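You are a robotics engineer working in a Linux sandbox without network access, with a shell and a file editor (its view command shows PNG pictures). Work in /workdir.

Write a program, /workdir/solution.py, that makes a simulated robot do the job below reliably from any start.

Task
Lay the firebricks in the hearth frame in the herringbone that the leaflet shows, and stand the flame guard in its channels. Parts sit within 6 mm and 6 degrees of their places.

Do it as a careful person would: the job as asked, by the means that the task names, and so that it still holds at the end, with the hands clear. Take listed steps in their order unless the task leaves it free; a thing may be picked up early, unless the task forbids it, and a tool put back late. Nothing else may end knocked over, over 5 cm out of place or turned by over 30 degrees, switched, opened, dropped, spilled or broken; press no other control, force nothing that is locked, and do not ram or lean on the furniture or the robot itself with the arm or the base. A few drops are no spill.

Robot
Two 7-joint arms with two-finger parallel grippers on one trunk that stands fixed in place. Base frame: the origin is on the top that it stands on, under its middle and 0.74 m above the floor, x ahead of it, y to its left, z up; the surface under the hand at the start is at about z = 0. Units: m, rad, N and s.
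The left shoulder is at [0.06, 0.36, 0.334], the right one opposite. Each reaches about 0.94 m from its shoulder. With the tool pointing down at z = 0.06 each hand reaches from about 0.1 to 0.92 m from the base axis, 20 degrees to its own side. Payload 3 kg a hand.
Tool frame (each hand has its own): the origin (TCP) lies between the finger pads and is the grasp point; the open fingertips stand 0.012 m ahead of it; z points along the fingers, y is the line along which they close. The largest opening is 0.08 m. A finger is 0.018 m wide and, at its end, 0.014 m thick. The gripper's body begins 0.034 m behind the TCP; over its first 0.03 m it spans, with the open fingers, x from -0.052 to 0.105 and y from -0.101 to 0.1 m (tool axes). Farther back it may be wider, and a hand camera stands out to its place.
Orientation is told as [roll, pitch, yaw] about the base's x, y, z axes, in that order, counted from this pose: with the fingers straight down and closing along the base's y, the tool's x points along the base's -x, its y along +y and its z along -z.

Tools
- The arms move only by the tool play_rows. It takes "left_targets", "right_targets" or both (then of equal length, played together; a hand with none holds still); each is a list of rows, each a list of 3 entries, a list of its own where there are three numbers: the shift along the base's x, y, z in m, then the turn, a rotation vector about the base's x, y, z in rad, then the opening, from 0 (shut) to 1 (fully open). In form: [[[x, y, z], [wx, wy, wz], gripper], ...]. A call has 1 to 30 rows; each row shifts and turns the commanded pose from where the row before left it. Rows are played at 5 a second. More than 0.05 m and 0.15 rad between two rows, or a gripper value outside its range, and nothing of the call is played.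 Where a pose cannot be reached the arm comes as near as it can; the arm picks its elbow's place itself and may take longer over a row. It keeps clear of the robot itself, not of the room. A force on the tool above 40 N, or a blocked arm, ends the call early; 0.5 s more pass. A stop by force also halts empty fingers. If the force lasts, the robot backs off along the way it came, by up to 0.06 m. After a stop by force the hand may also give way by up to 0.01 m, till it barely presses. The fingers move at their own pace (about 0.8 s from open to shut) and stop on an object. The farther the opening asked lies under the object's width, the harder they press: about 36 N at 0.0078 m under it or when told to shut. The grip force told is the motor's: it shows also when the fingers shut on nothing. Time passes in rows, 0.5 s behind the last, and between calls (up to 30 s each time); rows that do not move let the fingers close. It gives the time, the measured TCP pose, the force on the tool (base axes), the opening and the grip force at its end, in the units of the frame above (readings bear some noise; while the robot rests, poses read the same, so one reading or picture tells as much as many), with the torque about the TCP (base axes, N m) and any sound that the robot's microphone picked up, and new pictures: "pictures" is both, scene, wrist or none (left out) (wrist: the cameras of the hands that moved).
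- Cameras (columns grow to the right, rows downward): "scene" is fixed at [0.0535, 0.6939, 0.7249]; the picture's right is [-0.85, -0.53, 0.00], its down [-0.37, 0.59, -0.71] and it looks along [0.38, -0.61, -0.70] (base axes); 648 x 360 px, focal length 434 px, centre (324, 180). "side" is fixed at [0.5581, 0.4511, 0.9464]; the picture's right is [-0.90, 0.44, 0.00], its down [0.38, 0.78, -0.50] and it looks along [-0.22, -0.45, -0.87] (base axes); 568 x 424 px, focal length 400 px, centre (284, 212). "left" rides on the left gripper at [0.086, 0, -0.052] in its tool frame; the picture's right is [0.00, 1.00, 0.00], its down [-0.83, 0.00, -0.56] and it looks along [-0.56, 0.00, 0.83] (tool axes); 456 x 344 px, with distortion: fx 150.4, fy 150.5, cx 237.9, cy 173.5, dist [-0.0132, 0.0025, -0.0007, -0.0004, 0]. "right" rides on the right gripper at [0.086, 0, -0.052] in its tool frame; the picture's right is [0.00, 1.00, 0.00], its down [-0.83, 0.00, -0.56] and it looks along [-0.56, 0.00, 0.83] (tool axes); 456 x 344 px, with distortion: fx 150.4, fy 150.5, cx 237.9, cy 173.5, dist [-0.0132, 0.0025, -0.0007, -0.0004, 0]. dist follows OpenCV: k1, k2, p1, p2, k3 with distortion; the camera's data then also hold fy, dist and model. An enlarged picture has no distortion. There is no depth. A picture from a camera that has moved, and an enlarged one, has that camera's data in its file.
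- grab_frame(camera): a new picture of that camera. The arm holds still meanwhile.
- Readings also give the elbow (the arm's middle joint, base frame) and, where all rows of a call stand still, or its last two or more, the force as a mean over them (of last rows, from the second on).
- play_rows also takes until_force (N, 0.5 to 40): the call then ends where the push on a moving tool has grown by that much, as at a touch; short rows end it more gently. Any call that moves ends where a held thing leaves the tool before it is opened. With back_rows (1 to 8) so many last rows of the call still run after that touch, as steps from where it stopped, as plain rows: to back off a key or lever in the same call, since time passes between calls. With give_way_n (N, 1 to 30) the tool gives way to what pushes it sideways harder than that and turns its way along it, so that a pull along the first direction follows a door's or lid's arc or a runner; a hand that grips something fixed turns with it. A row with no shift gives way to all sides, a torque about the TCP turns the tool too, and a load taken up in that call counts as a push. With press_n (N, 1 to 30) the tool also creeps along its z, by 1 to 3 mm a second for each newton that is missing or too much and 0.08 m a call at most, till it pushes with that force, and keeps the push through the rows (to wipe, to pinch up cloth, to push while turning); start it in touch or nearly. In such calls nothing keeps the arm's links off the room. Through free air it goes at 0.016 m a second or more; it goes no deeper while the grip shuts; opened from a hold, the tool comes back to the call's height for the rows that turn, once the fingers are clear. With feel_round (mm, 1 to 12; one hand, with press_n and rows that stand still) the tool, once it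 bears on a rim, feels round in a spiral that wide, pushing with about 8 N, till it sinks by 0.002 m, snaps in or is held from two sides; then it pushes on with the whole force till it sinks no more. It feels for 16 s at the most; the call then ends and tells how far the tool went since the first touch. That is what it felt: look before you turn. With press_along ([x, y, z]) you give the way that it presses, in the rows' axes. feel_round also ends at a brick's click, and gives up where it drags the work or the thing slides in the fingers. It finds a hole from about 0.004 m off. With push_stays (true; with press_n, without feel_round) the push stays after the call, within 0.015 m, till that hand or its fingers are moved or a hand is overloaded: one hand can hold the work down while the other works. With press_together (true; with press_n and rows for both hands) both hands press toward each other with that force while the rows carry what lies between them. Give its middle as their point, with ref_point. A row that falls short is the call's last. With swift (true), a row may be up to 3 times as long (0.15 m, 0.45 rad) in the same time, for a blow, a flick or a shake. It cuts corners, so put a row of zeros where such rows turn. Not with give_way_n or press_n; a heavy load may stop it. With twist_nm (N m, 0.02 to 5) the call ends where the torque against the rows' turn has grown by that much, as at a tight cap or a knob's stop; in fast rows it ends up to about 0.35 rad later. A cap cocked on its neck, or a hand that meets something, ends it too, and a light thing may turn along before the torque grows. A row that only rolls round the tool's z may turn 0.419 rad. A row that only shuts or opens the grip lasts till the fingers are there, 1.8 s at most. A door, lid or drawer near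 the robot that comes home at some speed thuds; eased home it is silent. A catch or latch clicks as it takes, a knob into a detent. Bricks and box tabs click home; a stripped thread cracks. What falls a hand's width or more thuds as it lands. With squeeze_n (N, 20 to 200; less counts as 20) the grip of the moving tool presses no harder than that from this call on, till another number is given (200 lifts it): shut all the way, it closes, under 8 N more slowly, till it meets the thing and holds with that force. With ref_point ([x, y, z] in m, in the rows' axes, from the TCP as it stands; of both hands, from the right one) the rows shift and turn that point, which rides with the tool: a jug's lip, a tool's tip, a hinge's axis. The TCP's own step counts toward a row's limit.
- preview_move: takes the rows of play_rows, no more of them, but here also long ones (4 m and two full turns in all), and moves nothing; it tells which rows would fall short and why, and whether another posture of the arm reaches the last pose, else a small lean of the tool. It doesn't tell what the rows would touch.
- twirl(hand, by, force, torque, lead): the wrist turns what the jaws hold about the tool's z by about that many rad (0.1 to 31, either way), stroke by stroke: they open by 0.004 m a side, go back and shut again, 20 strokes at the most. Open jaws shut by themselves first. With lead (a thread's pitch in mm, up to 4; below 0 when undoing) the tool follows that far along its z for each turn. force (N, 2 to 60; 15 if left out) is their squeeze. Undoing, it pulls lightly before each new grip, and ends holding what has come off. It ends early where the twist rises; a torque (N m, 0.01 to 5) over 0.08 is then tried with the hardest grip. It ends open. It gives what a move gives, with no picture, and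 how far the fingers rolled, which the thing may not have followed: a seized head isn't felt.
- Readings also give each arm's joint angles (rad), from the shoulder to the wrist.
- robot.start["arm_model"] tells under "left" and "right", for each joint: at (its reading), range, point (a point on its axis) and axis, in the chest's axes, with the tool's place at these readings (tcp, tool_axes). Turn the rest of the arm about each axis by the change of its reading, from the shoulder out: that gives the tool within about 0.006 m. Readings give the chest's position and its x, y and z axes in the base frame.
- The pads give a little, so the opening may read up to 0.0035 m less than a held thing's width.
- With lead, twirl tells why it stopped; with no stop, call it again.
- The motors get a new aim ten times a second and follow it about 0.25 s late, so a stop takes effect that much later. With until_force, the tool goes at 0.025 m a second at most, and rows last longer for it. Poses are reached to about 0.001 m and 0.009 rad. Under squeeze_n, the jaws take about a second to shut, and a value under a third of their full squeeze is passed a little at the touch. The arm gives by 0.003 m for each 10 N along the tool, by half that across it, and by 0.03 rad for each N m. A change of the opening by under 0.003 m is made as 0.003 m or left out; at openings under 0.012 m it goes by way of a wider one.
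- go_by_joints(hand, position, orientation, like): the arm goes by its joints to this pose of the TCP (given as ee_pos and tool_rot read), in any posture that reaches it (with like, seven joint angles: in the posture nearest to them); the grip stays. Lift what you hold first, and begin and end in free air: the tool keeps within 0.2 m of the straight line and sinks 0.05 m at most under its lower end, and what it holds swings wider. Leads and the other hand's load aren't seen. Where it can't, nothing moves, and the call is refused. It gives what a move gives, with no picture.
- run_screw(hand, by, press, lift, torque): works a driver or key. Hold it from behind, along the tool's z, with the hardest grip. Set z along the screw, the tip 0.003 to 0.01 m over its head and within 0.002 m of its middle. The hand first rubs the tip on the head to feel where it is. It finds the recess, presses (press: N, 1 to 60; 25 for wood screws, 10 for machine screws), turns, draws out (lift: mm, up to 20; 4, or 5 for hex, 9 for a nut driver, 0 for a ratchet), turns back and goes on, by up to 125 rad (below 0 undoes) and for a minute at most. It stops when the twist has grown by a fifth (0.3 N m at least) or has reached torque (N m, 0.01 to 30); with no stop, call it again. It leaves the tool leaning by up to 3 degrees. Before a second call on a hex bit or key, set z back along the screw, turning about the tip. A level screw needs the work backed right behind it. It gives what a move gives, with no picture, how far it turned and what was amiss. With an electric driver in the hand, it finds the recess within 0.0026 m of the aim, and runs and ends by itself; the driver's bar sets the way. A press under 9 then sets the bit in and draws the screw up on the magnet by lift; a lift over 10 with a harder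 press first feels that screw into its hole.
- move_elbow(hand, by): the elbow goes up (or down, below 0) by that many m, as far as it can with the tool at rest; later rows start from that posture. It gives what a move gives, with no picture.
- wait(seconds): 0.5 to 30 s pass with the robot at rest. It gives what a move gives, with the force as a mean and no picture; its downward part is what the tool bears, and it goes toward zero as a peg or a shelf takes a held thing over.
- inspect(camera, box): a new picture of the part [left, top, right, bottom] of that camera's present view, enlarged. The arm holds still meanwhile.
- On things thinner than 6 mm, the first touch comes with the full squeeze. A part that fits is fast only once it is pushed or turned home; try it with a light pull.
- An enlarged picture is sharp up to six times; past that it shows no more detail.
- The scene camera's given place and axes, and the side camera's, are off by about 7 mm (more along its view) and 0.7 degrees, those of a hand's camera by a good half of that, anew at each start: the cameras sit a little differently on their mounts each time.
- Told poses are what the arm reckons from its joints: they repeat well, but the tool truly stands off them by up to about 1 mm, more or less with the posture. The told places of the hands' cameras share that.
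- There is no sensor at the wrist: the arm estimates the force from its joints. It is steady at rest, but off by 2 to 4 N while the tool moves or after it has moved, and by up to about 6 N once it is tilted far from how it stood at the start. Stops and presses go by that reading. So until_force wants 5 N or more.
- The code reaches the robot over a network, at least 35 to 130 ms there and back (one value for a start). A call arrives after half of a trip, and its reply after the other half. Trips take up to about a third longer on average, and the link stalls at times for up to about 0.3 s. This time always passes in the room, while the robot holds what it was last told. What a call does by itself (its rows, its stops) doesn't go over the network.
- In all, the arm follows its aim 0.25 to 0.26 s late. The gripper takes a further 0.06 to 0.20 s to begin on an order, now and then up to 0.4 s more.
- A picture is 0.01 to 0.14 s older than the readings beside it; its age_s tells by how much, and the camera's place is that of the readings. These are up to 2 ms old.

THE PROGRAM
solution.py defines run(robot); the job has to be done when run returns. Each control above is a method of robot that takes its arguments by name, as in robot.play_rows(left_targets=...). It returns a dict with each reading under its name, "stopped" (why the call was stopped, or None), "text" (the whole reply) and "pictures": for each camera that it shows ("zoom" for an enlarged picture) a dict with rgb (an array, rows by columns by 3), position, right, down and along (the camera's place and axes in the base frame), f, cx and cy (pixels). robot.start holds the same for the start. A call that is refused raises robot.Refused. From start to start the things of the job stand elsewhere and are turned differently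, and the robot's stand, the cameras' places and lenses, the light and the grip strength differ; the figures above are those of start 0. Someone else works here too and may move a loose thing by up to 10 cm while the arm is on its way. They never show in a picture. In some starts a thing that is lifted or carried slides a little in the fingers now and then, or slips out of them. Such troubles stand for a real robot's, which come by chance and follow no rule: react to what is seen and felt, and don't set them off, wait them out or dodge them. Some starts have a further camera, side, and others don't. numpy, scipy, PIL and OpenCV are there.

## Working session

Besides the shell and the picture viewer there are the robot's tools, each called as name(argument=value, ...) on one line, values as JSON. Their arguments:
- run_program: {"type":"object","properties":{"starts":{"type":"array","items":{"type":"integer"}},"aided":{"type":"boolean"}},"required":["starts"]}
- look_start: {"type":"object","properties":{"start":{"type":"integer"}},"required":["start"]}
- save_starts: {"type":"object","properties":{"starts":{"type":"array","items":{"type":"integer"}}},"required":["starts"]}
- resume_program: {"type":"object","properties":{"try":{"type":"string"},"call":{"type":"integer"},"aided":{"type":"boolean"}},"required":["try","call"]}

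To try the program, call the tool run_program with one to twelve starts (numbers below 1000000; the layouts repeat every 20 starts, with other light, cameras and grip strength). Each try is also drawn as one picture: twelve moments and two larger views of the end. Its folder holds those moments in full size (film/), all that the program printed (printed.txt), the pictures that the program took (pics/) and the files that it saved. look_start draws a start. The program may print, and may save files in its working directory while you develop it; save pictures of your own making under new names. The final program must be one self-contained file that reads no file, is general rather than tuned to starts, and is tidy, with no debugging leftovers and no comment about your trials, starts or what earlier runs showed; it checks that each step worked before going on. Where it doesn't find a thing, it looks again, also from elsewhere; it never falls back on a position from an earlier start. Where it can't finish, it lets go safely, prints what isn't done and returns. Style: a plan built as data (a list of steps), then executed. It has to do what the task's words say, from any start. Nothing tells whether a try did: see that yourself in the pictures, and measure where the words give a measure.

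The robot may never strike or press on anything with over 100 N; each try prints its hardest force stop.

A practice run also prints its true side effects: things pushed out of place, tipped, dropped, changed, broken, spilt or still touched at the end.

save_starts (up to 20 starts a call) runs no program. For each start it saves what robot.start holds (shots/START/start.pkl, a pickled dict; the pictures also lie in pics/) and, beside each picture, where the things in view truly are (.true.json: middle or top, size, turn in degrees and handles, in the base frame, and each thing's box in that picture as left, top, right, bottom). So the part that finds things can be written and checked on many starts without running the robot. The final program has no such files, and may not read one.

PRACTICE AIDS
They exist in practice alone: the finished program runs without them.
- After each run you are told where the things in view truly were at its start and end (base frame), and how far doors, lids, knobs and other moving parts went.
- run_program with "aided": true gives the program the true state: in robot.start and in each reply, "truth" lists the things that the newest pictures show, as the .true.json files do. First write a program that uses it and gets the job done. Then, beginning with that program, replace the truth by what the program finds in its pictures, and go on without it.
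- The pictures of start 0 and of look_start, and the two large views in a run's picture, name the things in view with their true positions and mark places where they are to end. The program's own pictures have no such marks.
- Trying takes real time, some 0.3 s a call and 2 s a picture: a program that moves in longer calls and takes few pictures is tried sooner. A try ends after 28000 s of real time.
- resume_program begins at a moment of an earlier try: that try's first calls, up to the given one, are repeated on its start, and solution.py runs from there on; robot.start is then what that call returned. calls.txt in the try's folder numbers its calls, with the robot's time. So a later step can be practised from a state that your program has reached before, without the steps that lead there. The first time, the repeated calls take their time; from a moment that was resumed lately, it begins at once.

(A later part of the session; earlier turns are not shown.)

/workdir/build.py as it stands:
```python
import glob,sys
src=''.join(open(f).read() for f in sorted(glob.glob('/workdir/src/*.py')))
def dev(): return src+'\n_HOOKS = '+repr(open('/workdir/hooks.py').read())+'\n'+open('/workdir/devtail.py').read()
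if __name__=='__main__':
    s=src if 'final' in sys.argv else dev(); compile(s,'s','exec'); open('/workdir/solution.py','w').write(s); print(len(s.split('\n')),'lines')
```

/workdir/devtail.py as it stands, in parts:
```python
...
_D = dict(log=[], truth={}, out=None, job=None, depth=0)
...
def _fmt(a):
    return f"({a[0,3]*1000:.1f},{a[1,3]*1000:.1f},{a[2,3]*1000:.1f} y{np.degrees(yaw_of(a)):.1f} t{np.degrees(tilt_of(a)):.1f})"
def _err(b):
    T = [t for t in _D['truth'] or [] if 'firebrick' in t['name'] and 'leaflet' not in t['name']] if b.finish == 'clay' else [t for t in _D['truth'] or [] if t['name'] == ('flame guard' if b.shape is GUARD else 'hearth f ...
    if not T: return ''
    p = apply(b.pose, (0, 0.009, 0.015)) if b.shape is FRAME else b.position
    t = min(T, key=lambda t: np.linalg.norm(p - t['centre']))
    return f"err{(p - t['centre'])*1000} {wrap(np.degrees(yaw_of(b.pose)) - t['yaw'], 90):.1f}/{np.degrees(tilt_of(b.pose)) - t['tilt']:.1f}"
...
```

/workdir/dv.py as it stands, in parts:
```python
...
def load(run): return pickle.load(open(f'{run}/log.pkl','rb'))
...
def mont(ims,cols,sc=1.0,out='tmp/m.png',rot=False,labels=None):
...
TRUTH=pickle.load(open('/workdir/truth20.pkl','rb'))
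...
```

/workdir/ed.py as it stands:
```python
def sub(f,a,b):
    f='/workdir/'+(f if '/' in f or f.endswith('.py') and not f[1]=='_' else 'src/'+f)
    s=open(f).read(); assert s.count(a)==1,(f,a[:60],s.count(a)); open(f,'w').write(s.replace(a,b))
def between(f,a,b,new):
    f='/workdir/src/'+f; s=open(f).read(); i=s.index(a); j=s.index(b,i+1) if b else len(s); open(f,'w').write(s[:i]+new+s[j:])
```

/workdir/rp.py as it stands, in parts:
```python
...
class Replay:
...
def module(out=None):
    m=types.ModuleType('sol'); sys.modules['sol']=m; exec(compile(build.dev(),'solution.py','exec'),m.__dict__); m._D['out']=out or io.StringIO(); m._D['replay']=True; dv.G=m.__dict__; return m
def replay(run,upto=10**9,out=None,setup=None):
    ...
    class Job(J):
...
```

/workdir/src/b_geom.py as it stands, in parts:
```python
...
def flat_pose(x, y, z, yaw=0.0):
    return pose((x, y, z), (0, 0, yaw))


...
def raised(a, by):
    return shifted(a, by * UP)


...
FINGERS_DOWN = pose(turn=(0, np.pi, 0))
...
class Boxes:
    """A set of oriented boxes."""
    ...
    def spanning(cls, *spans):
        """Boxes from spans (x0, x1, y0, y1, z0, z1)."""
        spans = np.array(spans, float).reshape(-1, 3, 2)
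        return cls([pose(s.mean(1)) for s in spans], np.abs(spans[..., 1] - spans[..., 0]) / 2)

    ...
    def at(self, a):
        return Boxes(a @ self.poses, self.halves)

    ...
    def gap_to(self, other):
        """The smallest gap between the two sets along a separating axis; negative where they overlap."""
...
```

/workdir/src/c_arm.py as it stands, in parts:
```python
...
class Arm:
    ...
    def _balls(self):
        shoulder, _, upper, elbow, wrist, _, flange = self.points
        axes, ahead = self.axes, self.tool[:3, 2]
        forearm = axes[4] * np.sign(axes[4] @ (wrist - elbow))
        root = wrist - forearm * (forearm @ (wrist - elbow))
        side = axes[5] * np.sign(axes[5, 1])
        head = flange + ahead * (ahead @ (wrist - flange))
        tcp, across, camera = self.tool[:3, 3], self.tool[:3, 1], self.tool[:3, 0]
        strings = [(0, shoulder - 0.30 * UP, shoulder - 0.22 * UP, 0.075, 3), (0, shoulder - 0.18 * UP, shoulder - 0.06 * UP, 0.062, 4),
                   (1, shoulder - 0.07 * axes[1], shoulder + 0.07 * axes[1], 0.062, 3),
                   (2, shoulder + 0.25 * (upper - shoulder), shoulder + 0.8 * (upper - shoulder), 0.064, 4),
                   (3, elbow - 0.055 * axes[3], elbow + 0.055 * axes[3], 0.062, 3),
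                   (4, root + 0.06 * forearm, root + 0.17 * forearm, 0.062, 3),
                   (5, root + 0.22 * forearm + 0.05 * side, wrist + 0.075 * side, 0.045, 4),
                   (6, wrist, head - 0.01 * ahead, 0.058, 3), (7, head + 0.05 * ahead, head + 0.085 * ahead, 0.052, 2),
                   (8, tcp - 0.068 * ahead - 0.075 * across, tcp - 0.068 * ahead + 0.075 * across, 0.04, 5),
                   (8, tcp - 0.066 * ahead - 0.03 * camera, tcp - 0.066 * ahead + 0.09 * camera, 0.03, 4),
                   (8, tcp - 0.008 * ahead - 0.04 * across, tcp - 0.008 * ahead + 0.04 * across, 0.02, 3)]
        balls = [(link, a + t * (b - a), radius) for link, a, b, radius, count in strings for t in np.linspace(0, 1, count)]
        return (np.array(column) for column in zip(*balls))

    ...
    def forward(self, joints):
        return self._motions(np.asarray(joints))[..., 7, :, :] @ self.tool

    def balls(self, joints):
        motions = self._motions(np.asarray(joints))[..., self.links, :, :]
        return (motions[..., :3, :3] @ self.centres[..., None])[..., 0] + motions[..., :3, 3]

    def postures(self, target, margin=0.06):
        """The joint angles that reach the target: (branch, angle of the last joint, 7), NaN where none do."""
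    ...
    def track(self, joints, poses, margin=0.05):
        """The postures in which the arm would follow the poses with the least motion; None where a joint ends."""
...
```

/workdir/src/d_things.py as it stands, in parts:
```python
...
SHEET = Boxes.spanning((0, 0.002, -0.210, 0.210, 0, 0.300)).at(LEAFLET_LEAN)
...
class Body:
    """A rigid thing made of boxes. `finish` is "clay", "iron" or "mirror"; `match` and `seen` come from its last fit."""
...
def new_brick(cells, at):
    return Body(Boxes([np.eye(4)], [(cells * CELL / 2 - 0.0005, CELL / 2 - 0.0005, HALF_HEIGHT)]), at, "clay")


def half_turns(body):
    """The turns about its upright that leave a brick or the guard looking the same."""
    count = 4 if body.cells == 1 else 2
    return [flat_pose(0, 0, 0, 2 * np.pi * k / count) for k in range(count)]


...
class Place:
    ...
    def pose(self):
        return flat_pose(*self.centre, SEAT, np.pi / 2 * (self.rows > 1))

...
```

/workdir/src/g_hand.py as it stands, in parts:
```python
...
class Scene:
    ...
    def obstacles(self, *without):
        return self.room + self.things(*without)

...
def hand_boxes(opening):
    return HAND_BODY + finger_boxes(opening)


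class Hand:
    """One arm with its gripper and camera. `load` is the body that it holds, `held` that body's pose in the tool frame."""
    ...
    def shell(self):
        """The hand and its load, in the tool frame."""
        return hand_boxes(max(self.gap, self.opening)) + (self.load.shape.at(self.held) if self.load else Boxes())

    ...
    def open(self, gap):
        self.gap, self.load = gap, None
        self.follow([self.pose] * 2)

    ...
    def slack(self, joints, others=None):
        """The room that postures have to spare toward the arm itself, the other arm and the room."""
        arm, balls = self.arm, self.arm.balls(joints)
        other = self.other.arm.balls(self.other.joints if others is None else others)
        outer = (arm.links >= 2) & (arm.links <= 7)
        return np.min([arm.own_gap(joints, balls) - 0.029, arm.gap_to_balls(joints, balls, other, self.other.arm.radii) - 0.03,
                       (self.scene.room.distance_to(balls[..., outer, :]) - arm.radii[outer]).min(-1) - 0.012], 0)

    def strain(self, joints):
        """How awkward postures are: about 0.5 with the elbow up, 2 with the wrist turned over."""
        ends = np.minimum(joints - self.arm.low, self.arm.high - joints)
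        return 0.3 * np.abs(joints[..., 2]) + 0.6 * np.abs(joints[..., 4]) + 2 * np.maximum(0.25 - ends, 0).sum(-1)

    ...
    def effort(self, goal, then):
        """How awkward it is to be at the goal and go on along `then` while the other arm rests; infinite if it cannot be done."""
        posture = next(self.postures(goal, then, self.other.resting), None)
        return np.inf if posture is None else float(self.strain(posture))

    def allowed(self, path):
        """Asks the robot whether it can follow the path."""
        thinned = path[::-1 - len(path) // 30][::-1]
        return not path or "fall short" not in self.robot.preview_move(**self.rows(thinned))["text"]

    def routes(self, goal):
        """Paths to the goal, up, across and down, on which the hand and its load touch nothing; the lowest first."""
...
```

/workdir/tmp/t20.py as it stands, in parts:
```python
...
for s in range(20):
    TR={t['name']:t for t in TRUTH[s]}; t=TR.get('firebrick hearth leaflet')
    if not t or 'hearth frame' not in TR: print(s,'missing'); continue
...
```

```bash
cd /workdir; for s in 0 1 2 4 7 9; do grep -h 'choose\|swing\|TROUBLE\|STOP\|TEXT\|REFUSED' runs/012_start$s/out.txt | grep -v 'lay TROUBLE\|cost 0.00' | cut -c1-150 | sed "s/^/$s /; s/brick (/(/; s/ aside / a/"; done | head -70; python - <<'E'
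import pickle,numpy as np
st,L=pickle.load(open('runs/012_start9/log.pkl','rb'))
for n,a,r in L[:14]:
    if n=='play_rows': print(r['right_ee_pos'],r['right_joint angles'],r['right_elbow'],r['stopped'] and 'STOP')
E
```

```text
0 [167] choose left cost 0.30 room 13.2 (224.5,-288.9,18.6 y162.0 t0.6) tool (-15.0,0.0,15.0 y180.0 t0.0) a0 1s
0 [167] swing left [ 0.8  0.4  0.5  2.3 -0.4  0.5  1.4] -> [ 1.1  0.8  0.2  1.7 -0.2  0.7 -2. ]
0 [227] swing right [ 0.6  0.2  0.3  2.7 -0.2  0.2 -0.2] -> [ 1.2  0.6  0.   2.  -0.   0.6 -3.4]
0 [285] choose right cost 0.30 room 12.3 (225.8,-443.2,18.7 y28.3 t1.5) tool (15.0,0.0,15.0 y180.0 t0.0) a0 10s
0 [285] swing right [ 0.1  0.4  0.7  2.5 -0.6  0.4 -1.6] -> [ 0.2  0.2 -0.8  2.8 -2.6 -0.2  1.5]
0 [300] swing right [ 0.2  0.1 -0.9  2.9 -2.5 -0.2  1.4] -> [ 0.8  0.1  0.   2.8 -0.   0.3 -0.5]
0 [348] choose None 7s
0 [380] choose None 6s
0 [412] choose None 6s
0 [444] choose None 8s
1 [91] choose left cost 0.24 room 9.4 (441.7,-315.9,18.8 y-35.7 t0.8) tool (-12.0,0.0,15.0 y180.0 t0.0) a0 1s
1 [229] choose left cost 0.40 room 8.1 (205.7,-273.4,18.0 y-139.3 t7.6) tool (-2.4,0.0,14.8 y180.0 t11.5) a0 4s
1 [231] take TROUBLE the left arm finds no way
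1 [290] choose left cost 0.70 room 9.2 (207.1,-271.1,18.7 y-138.8 t6.8) tool (-17.4,0.0,14.8 y180.0 t11.5) a0 6s
1 [292] swing left [-0.6 -0.8  0.4  2.4  0.3  1.5 -0.3] -> [ 1.2  0.6  0.2  2.  -0.   0.4 -1.1]
1 [312] bring TROUBLE the left arm finds no way
1 [316] put_aside TROUBLE the left arm finds no way
2 [76] STOP play_rows stopped in row 19 (left hand): the held thing left the tool; the commanded pose is now the measured one
2 [76] bring TROUBLE the left hand was stopped: stopped in row 19 (left hand): the held thing left the tool; the commanded pose is now the measured one
2 [327] take TROUBLE the left arm finds no way
2 [357] choose left cost 1.10 room 6.9 (328.8,-476.4,19.1 y96.4 t1.0) tool (19.7,0.0,14.1 y180.0 t22.9) a0 5s
2 [360] take TROUBLE the left arm finds no way
2 [392] choose left cost 1.10 room 7.7 (328.6,-475.8,18.8 y-83.4 t0.5) tool (-19.7,0.0,14.1 y180.0 t22.9) a0 5s
2 [419] swing left [-0.2  1.   1.1  2.  -0.7  1.  -1.8] -> [-0.1 -0.7  0.1  2.4  0.   1.4 -0. ]
2 [425] swing right [ 0.7 -0.8 -0.5  2.4 -0.3  1.5  0.4] -> [ 0.6  1.1  0.9  1.5 -0.9  1.1 -2.7]
2 [459] swing right [ 0.2  0.3  0.6  2.6 -0.5  0.4 -0.5] -> [-0.9  0.1  0.8  2.9  2.6 -0.2  0.6]
2 [474] swing right [-1.   0.1  0.9  2.9  2.6 -0.2  0.6] -> [ 0.8  0.3 -0.   2.4  0.   0.4  0.7]
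2 [498] choose right cost 0.24 room 5.0 (441.3,-468.6,19.4 y-15.1 t1.1) tool (-12.0,0.0,15.0 y180.0 t0.0) a0 0s
4 [148] swing left [-0.6 -0.8  0.4  2.4  0.3  1.5 -0.3] -> [ 0.1  0.2 -0.1  2.7 -0.   0.3  0.6]
4 [211] swing right [-0.1  0.2  0.6  2.8 -0.4  0.3  0.9] -> [-0.5  0.1  0.   3.   0.   0.1  0.9]
4 [226] swing right [-0.5  0.1  0.   3.  -0.1  0.1  1. ] -> [ 0.9  0.2  0.   2.6 -0.   0.3 -0.7]
4 [250] choose left cost 0.60 room 10.9 (330.7,-308.1,19.3 y-93.2 t1.6) tool (-30.0,0.0,15.0 y180.0 t0.0) a0 2s
4 [279] choose left cost 1.00 room 11.7 (205.8,-284.8,19.2 y86.1 t0.9) tool (32.4,0.0,14.8 y180.0 t11.5) a0 4s
4 [309] swing right [ 0.2 -0.7 -0.2  2.4 -0.1  1.4  0.1] -> [-1.3  0.1  0.9  2.9  2.5 -0.2  0.8]
4 [324] swing right [-1.3  0.2  1.   2.9  2.5 -0.2  0.8] -> [ 0.7  0.2 -0.   2.6  0.   0.4 -0.9]
4 [345] choose right cost 0.24 room 9.8 (437.6,-459.0,20.1 y158.5 t1.8) tool (12.0,0.0,15.0 y180.0 t0.0) a0 1s
4 [372] choose right cost 2.45 room 1.5 (208.6,284.8,18.5 y91.8 t15.6) tool (-34.7,0.0,16.6 y180.0 t22.9) a-0.003 2s
4 [372] swing right [ 0.4  0.3  0.3  2.4 -0.2  0.4 -2.3] -> [ 1.2  0.6  0.1  2.  -1.3  0.1  0.8]
4 [380] take TROUBLE there is no room for the fingers
4 [411] choose None 2s
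4 [443] choose None 2s
4 [475] choose None 2s
7 [227] choose right cost 0.30 room 10.5 (217.0,217.2,19.6 y26.4 t1.2) tool (15.0,0.0,15.0 y180.0 t0.0) a0 1s
7 [254] choose left cost 0.70 room 11.7 (341.5,-440.8,19.1 y-90.1 t0.8) tool (-17.4,0.0,14.8 y180.0 t11.5) a0 6s
7 [283] choose right cost 1.30 room 11.7 (249.1,325.8,19.1 y93.2 t0.6) tool (-32.4,0.0,14.8 y180.0 t11.5) a-0.003 8s
7 [339] choose right cost 0.30 room 13.3 (213.5,-467.8,19.6 y16.4 t1.5) tool (15.0,0.0,15.0 y180.0 t0.0) a0 6s
7 [339] swing right [ 0.3  0.4  0.6  2.5 -0.5  0.4 -0.4] -> [-1.1  0.2  0.8  2.8  2.6 -0.2 -3.3]
7 [354] swing right [-1.3  0.2  0.9  2.9  2.4 -0.2 -3.1] -> [ 0.8  0.3  0.1  2.4 -0.   0.4 -2.4]
9 [12] STOP play_rows stopped in row 15 (right hand): the arm was blocked (forearm on something outside); the commanded pose is now the measured one
9 [12] calibrate TROUBLE the right hand was stopped: stopped in row 15 (right hand): the arm was blocked (forearm on something outside); the commanded p
9 [52] swing right [ 0.4 -0.6 -0.1  2.9 -0.   1.   0.4] -> [ 1.1  0.4 -0.1  1.9  0.   1.3 -0. ]
9 [64] swing right [ 1.   0.2 -0.1  2.2  0.3  0.9  0.6] -> [-0.1 -0.7  0.1  2.4  0.   1.4 -0. ]
9 [82] take TROUBLE the brick is not where it was
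9 [126] swing left [ 0.7  0.9  0.4  1.4 -0.5  0.9  1.9] -> [ 0.9  0.1  0.2  2.7 -0.1  0.3  0.8]
9 [147] swing left [ 0.9  0.2  0.1  2.7 -0.1  0.2  0.9] -> [ 1.2  1.1  0.   1.1 -0.   1.  -3. ]
9 [178] swing left [ 1.1  0.3 -0.2  2.5  0.1  0.3 -2.5] -> [ 1.5  0.4 -0.2  2.3 -0.1  0.4  1.4]
9 [193] swing left [ 1.5  0.4 -0.2  2.3 -0.1  0.4  1.4] -> [ 0.8  0.3  0.   2.5 -0.   0.4 -1. ]
9 [324] choose right cost 0.40 room 9.4 (344.9,431.9,18.9 y90.4 t3.4) tool (-2.4,0.0,14.8 y180.0 t11.5) a0 1s
9 [351] swing right [ 0.9  0.4  0.1  2.4 -0.   0.2 -0.2] -> [-0.1 -0.7  0.1  2.4  0.   1.4 -0. ]
9 [357] swing left [ 0.3 -0.7 -0.2  2.4 -0.1  1.4  0.1] -> [-1.   0.2  0.5  2.7 -0.   0.3 -2.4]
9 [388] choose left cost 0.24 room 10.3 (436.0,-350.3,18.4 y-170.4 t0.8) tool (12.0,0.0,15.0 y180.0 t0.0) a0 1s
9 [418] choose None 6s
9 [451] choose None 8s
9 [483] choose None 6s
9 [515] choose None 6s
[0.6251, -0.0258, 0.3214] [0.475, 0.342, 0.068, 1.634, -0.024, 1.168, 0.55] [0.2211, -0.2709, 0.6039] None
[0.4201, -0.15, 0.2705] [0.407, -0.452, 0.148, 2.827, -0.426, 0.407, 0.915] [-0.0039, -0.3742, 0.6541] None
[0.3564, 0.0511, 0.2425] [0.702, 0.155, 0.138, 2.091, 0.326, 1.223, 0.677] [0.152, -0.268, 0.6339] None
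[0.3969, -0.3315, 0.4351] [0.326, -0.7, -0.187, 2.431, -0.11, 1.431, 0.199] [-0.069, -0.4198, 0.6281] STOP
[0.3556, 0.0503, 0.2426] [0.618, 0.155, 0.223, 2.093, 0.314, 1.225, 0.686] [0.1541, -0.271, 0.634] None
```

```bash
cd /workdir; grep -h 'find_parts' runs/012_start*/out.txt | cut -c1-60 | awk '{print $7,$8}' | uniq; cat > tmp/t26.py <<'E'
import sys; sys.path.insert(0,'.')
from rp import *
m=module(); R=Replay('runs/012_start9'); J=m.Job(R); h=J.hands[1]
for n,a,r in R.log[:14]:
    if n=='play_rows' and r['stopped']:
        q=np.array(r['right_joint angles']); b=h.arm.balls(q); y=b[:,1]-h.arm.radii; k=y.argsort()[:4]; print(y[k]*1000,h.arm.links[k],b[k]*1000); print(r['text'][:400])
print(h.arm.shoulder*1000,J.hands[0].arm.shoulder*1000)
mont([R.start['pictures'][k]['rgb'] for k in ('scene','side') if k in R.start['pictures']],2)
E
python tmp/t26.py
```

```text
wall -0.686
wall -0.694
wall -0.642
wall -0.640
wall -0.544
[-535.6 -488.3 -481.9 -477. ] [3 1 3 4] [[ -59.3 -473.6  621.1]
 [  82.4 -426.3  333.8]
 [ -69.2 -419.9  627.7]
 [   4.1 -415.   698.5]]
clock: 15.4
left_ee_pos: [0.3999, 0.3604, 0.4499]
left_tool_rot: [0.0, 0.002, 0.0]
left_wrist_force: [-1.4, -0.2, -1.1]
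left_torque: [-0.13, 0.18, 0.1]
left_opening: 0.08
left_gripper_force: 0.1
left_joint angles: [-0.01, -0.698, 0.009, 2.409, 0.005, 1.431, -0.005]
left_elbow: [-0.0801, 0.358, 0.6292]
right_ee_pos: [0.3969, -0.3315, 0.4351]
right_tool_rot: [0.005, 0.03, 0.004]
right_wrist_force: [
[  60.  -360.   333.8] [ 60.  360.  333.8]
```

View /workdir/runs/012_start9/film.png

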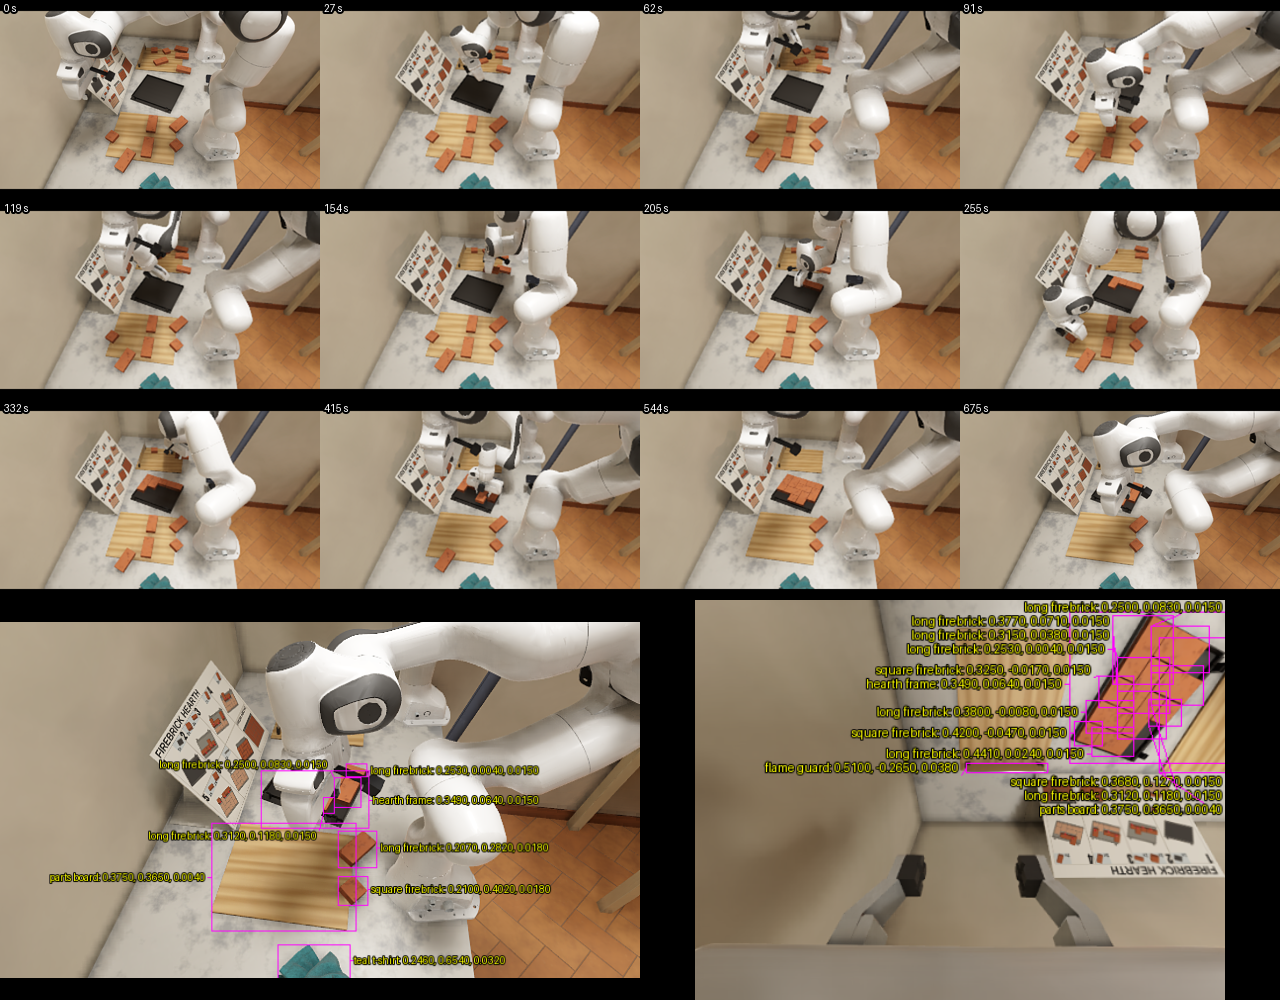

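```bash
cd /workdir; python - <<'E'
from ed import *
sub('c_arm.py','(3, elbow - 0.055 * axes[3], elbow + 0.055 * axes[3], 0.062, 3)','(3, elbow - 0.072 * axes[3], elbow + 0.072 * axes[3], 0.062, 3)')
E
cat > tmp/t27.py <<'E'
import sys; sys.path.insert(0,'.')
from rp import *
from dv import TRUTH
import itertools
m=module(); globals().update({k:v for k,v in m.__dict__.items() if not k.startswith('_')})
R=Replay('runs/012_start9'); J=Job(R); sc=J.scene
for h in J.hands:
    h.resting=next(h.postures(h.rest))
for h in J.hands: J.hands[0].readings[h.side+'_joint angles']=h.resting
n=0
for s in range(20):
    TR={t['name']:t for t in TRUTH[s]}; t=TR.get('firebrick hearth leaflet'); ly=t['centre'][1] if t else -0.05
    sc.leaflet=Body(SHEET,flat_pose(0.545,ly,0),'mirror'); sc.walls=Boxes.spanning((-0.4,1,ly-0.9,ly-0.595,0,1.5))
    B=[t for t in TRUTH[s] if t['name'].endswith('firebrick')]; out=[]
    for t in B:
        if t['centre'][0]>0.30 and t['centre'][1]>ly-0.42: continue
        b=new_brick(2 if t['name'][0]=='l' else 1,flat_pose(*t['centre'],np.radians(t['yaw'])))
        res={}
        for skew in (0,0.25,0.5):
            best=(np.inf,)
            for turn,along,pitch,sg in itertools.product(half_turns(b),(0,0.03,-0.03) if b.cells==2 else (0,0.012,-0.012),(0,0.4,-0.4),(1,-1) if skew else (1,)):
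                T=b.pose@turn@pose((along,0,0.003),(0,0,sg*skew))@pose(turn=(0,pitch,0))@pose((0,0,0.012))@FINGERS_DOWN
                if hand_boxes(0.061+skew*0.038).at(T).gap_to(sc.room)<0.001: continue
                for h in J.hands:
                    e=h.effort(raised(T,0.035),[T])
                    if e<best[0]: best=(e,h.side[0],along,pitch)
                if best[0]<0.8: break
            res[skew]=best
            if best[0]<1.3: break
        if res[0][0]>1.3: out.append(f"{b.cells}{t['centre'][:2]}{t['yaw']:.0f}/{t['tilt']} "+' '.join(f"{k}:{v[0]:.1f}{v[1] if len(v)>1 else ''}" for k,v in res.items()))
    print(s,len(B),' | '.join(out),flush=True)
E
python tmp/t27.py
```

```text
0 12 2[0.236, 0.32]-91/0 0:inf 0.25:0.5r
1 12 2[0.203, -0.462]-48/8 0:1.4r 0.25:1.4r 0.5:1.4r | 2[0.235, 0.362]-99/0 0:inf 0.25:2.0l 0.5:2.0l
2 12 
3 12 
4 12 
5 12 2[0.207, -0.448]130/8 0:1.5r 0.25:1.4r 0.5:1.4r
6 12 2[0.237, -0.329]-71/0 0:inf 0.25:2.0r 0.5:0.2l
7 12 2[0.215, -0.471]-163/0 0:1.8r 0.25:1.4r 0.5:1.3r
8 12 2[0.215, -0.439]139/0 0:1.4r 0.25:1.4r 0.5:1.4r | 2[0.226, 0.356]62/0 0:2.0l 0.25:2.0l 0.5:0.3r
9 12 2[0.207, 0.282]-126/9 0:inf 0.25:inf 0.5:0.1r | 1[0.21, 0.402]-40/13 0:2.1l 0.25:0.2r
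10 12 2[0.229, -0.501]-120/8 0:1.5r 0.25:0.5l | 2[0.205, -0.227]134/8 0:inf 0.25:0.1l
11 12 
12 12 2[0.234, -0.552]68/8 0:1.3r 0.25:0.9r
13 12 2[0.21, 0.233]-133/9 0:inf 0.25:0.1r
14 12 2[0.207, -0.498]-62/16 0:1.7r 0.25:1.4r 0.5:1.4r
15 12 
16 12 2[0.21, 0.31]-126/0 0:inf 0.25:0.2r
17 12 2[0.21, -0.473]96/0 0:1.8r 0.25:1.8r 0.5:1.8r | 1[0.214, 0.398]-74/0 0:2.2l 0.25:0.3r
18 12 
19 12 
```

```bash
cd /workdir; sed -i 's/0.072 \* axes\[3\]/0.055 * axes[3]/g' src/c_arm.py; cat > tmp/t28.py <<'E'
import sys; sys.path.insert(0,'.')
from rp import *
import itertools
def setup(m):
    f=m.Hand.travel
    def g(h,choices):
        try: return f(h,choices)
        except m.Trouble:
            np.set_printoptions(precision=2)
            print('--- fail at',len(m._D['log']),h.side,'q',h.joints,'slack',h.slack(h.joints).round(4),'other',h.other.joints,'resting',h.other.resting)
            for goal,then in choices:
                ps=list(itertools.islice(h.postures(goal,then),3)); print(' goal',m._fmt(goal),[(p,h.slack(p).round(4)) for p in ps])
                for path in itertools.islice(h.routes(goal),2):
                    q=h.arm.track(h.joints,path+list(then)); print('   route',len(path),None if q is None else (h.slack(q).min().round(4),h.slack(q).argmin(),h.strain(q[-2]).round(2)))
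                for p in ps[:1]:
                    sw=np.linspace(h.joints,p,30); print('   sweep',h.slack(sw).min().round(4),h.slack(sw).argmin(),min(h.shell.at(t).gap_to(h.scene.obstacles(h.load)) for t in h.arm.forward(sw)))
            raise
    m.Hand.travel=g
replay('runs/012_start1',setup=setup); replay('runs/012_start2',365,setup=setup)
import pickle
for run,ks in(('runs/012_start1',range(228,232)),('runs/012_start1',range(305,313)),('runs/012_start2',range(322,328)),('runs/012_start2',range(357,361))):
    L=pickle.load(open(run+'/log.pkl','rb'))[1]
    for k in ks:
        if L[k][0]=='preview_move': print(k,L[k][2]['text'][:260].replace('\n',' '))
E
python tmp/t28.py;  sed -i 's/0.055 \* axes\[3\]/0.072 * axes[3]/g' src/c_arm.py
```

```text
--- fail at 231 left q [-0.62 -0.8   0.44  2.4   0.31  1.49 -0.33] slack 0.0657 other [-0.49 -0.76  0.35  2.4   0.24  1.47 -0.25] resting [-0.49 -0.76  0.35  2.4   0.24  1.47 -0.25]
 goal (205.6,-271.7,67.9 y39.7 t7.8) []
   route 24 (np.float64(-0.0797), np.int64(20), np.float64(1.23))
   route 35 None
lay brick 7: the left arm finds no way
--- fail at 312 left q [ 1.15  0.63  0.16  1.94 -0.09  0.46 -1.09] slack -0.0063 other [-0.81 -0.87  0.56  2.39  0.41  1.54 -0.44] resting [-0.81 -0.87  0.56  2.39  0.41  1.54 -0.44]
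 goal (361.2,-80.5,57.8 y-3.4 t11.4) [(array([ 0.67,  0.5 ,  0.27,  2.17,  0.04,  0.61, -2.32]), np.float64(0.1054)), (array([ 0.95,  0.49, -0.01,  2.16,  0.27,  0.63, -2.48]), np.float64(0.0759)), (array([ 0.42,  0.56,  0.5 ,  2.17, -0.19,  0.62, -2.17]), np.float64(0.1054))]
   route 14 (np.float64(-0.0078), np.int64(0), np.float64(0.18))
   route 48 None
   sweep -0.0063 0 7.363389141034305e-05
 goal (326.5,-78.7,57.6 y176.6 t11.8) [(array([ 1.51,  0.46, -0.43,  2.4 ,  0.01,  0.22,  1.07]), np.float64(0.02)), (array([ 1.37,  0.43, -0.32,  2.4 , -0.21,  0.23,  1.23]), np.float64(0.0328)), (array([ 1.2 ,  0.42, -0.17,  2.39, -0.42,  0.25,  1.39]), np.float64(0.0504))]
   route 24 (np.float64(-0.0081), np.int64(24), np.float64(0.38))
   route 35 None
   sweep -0.0063 0 -0.005467914704785382
lay brick 8: the left arm finds no way
--- fail at 316 left q [ 1.15  0.63  0.16  1.94 -0.09  0.45 -1.09] slack -0.0064 other [-0.81 -0.87  0.56  2.39  0.41  1.54 -0.44] resting [-0.81 -0.87  0.56  2.39  0.41  1.54 -0.44]
 goal (277.4,-269.8,58.7 y0.2 t11.6) [(array([ 1.02,  0.78,  0.2 ,  1.66,  0.06,  0.79, -2.01]), np.float64(0.0389)), (array([ 0.81,  0.83,  0.46,  1.65, -0.2 ,  0.8 , -1.85]), np.float64(0.0737)), (array([ 0.61,  0.94,  0.7 ,  1.64, -0.48,  0.86, -1.69]), np.float64(0.0736))]
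   route 11 (np.float64(-0.006), np.int64(0), np.float64(0.2))
   route 49 None
   sweep -0.0064 0 0.02217761153953439
CRASH VER), [low])])
    ~~~~~~~~~~~^^^^^^^^^^^^^^^^^^^^^^^^^^^^^^^
  File "/workdir/tmp/t28.py", line 7, in g
    try: return f(h,choices)
                ~^^^^^^^^^^^
  File "solution.py", line 1088, in travel
    raise Trouble(f"the {self.side} arm finds no way")
sol.Trouble: the left arm finds no way

--- fail at 76 left q [ 0.92  0.48  0.18  2.22 -0.2   0.45  1.37] slack 0.0697 other [ 0.18 -0.7  -0.13  2.41 -0.09  1.44  0.09] resting [ 0.18 -0.7  -0.13  2.41 -0.09  1.44  0.09]
 goal (273.8,-183.2,56.7 y-174.7 t0.2) [(array([ 1.16,  0.56,  0.03,  2.08, -0.03,  0.5 ,  1.31]), np.float64(0.0273)), (array([ 0.94,  0.57,  0.24,  2.07, -0.26,  0.52,  1.46]), np.float64(0.0592)), (array([ 0.71,  0.62,  0.46,  2.06, -0.5 ,  0.57,  1.62]), np.float64(0.0735))]
   route 7 (np.float64(0.0466), np.int64(7), np.float64(0.18))
   route 53 None
   sweep 0.0273 29 0.015601186254783548
 goal (274.0,-182.6,56.7 y5.3 t0.2) [(array([ 1.2 ,  0.56, -0.  ,  2.08, -0.  ,  0.51, -1.85]), np.float64(0.0225)), (array([ 0.97,  0.57,  0.21,  2.07, -0.23,  0.52, -1.69]), np.float64(0.0538)), (array([ 0.75,  0.61,  0.43,  2.06, -0.47,  0.57, -1.54]), np.float64(0.0913))]
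   route 29 None
   route 29 (np.float64(0.0694), np.int64(0), np.float64(0.71))
   sweep 0.0225 29 0.015023336126900842
lay brick 1: the left hand was stopped: stopped in row 19 (left hand): the held thing left the tool; the commanded pose is now the measured one
--- fail at 327 left q [ 0.02 -0.7  -0.02  2.41 -0.01  1.43  0.01] slack 0.1577 other [ 0.6  -0.79 -0.43  2.4  -0.3   1.49  0.31] resting [ 0.6  -0.79 -0.43  2.4  -0.3   1.49  0.31]
 goal (220.3,-418.5,68.3 y-9.7 t0.8) []
   route 28 None
   route 30 (np.float64(-0.0171), np.int64(27), np.float64(0.43))
lay brick 9: the left arm finds no way
--- fail at 360 left q [ 0.27 -0.86  0.19  2.82  0.17  1.38  0.08] slack 0.0567 other [ 0.64 -0.8  -0.45  2.4  -0.33  1.49  0.34] resting [ 0.64 -0.81 -0.45  2.4  -0.33  1.49  0.34]
 goal (326.3,-456.8,68.2 y-84.0 t23.0) [(array([ 1.17,  1.27,  0.15,  0.84, -0.1 ,  0.64, -3.35]), np.float64(0.0105)), (array([ 1.09,  1.29,  0.31,  0.84, -0.31,  0.65, -3.27]), np.float64(0.025)), (array([ 1.01,  1.33,  0.5 ,  0.82, -0.55,  0.69, -3.19]), np.float64(0.0413))]
   route 23 None
   route 40 (np.float64(0.0459), np.int64(34), np.float64(0.78))
   sweep -0.0564 22 0.023493441813801374
lay brick 9: the left arm finds no way
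229 every row is in reach
231 every row is in reach
306 every row is in reach
307 every row is in reach
308 every row is in reach
309 every row is in reach
310 every row is in reach
311 every row is in reach
325 every row is in reach
327 every row is in reach
357 every row is in reach
358 every row is in reach
359 every row is in reach
360 every row is in reach
```

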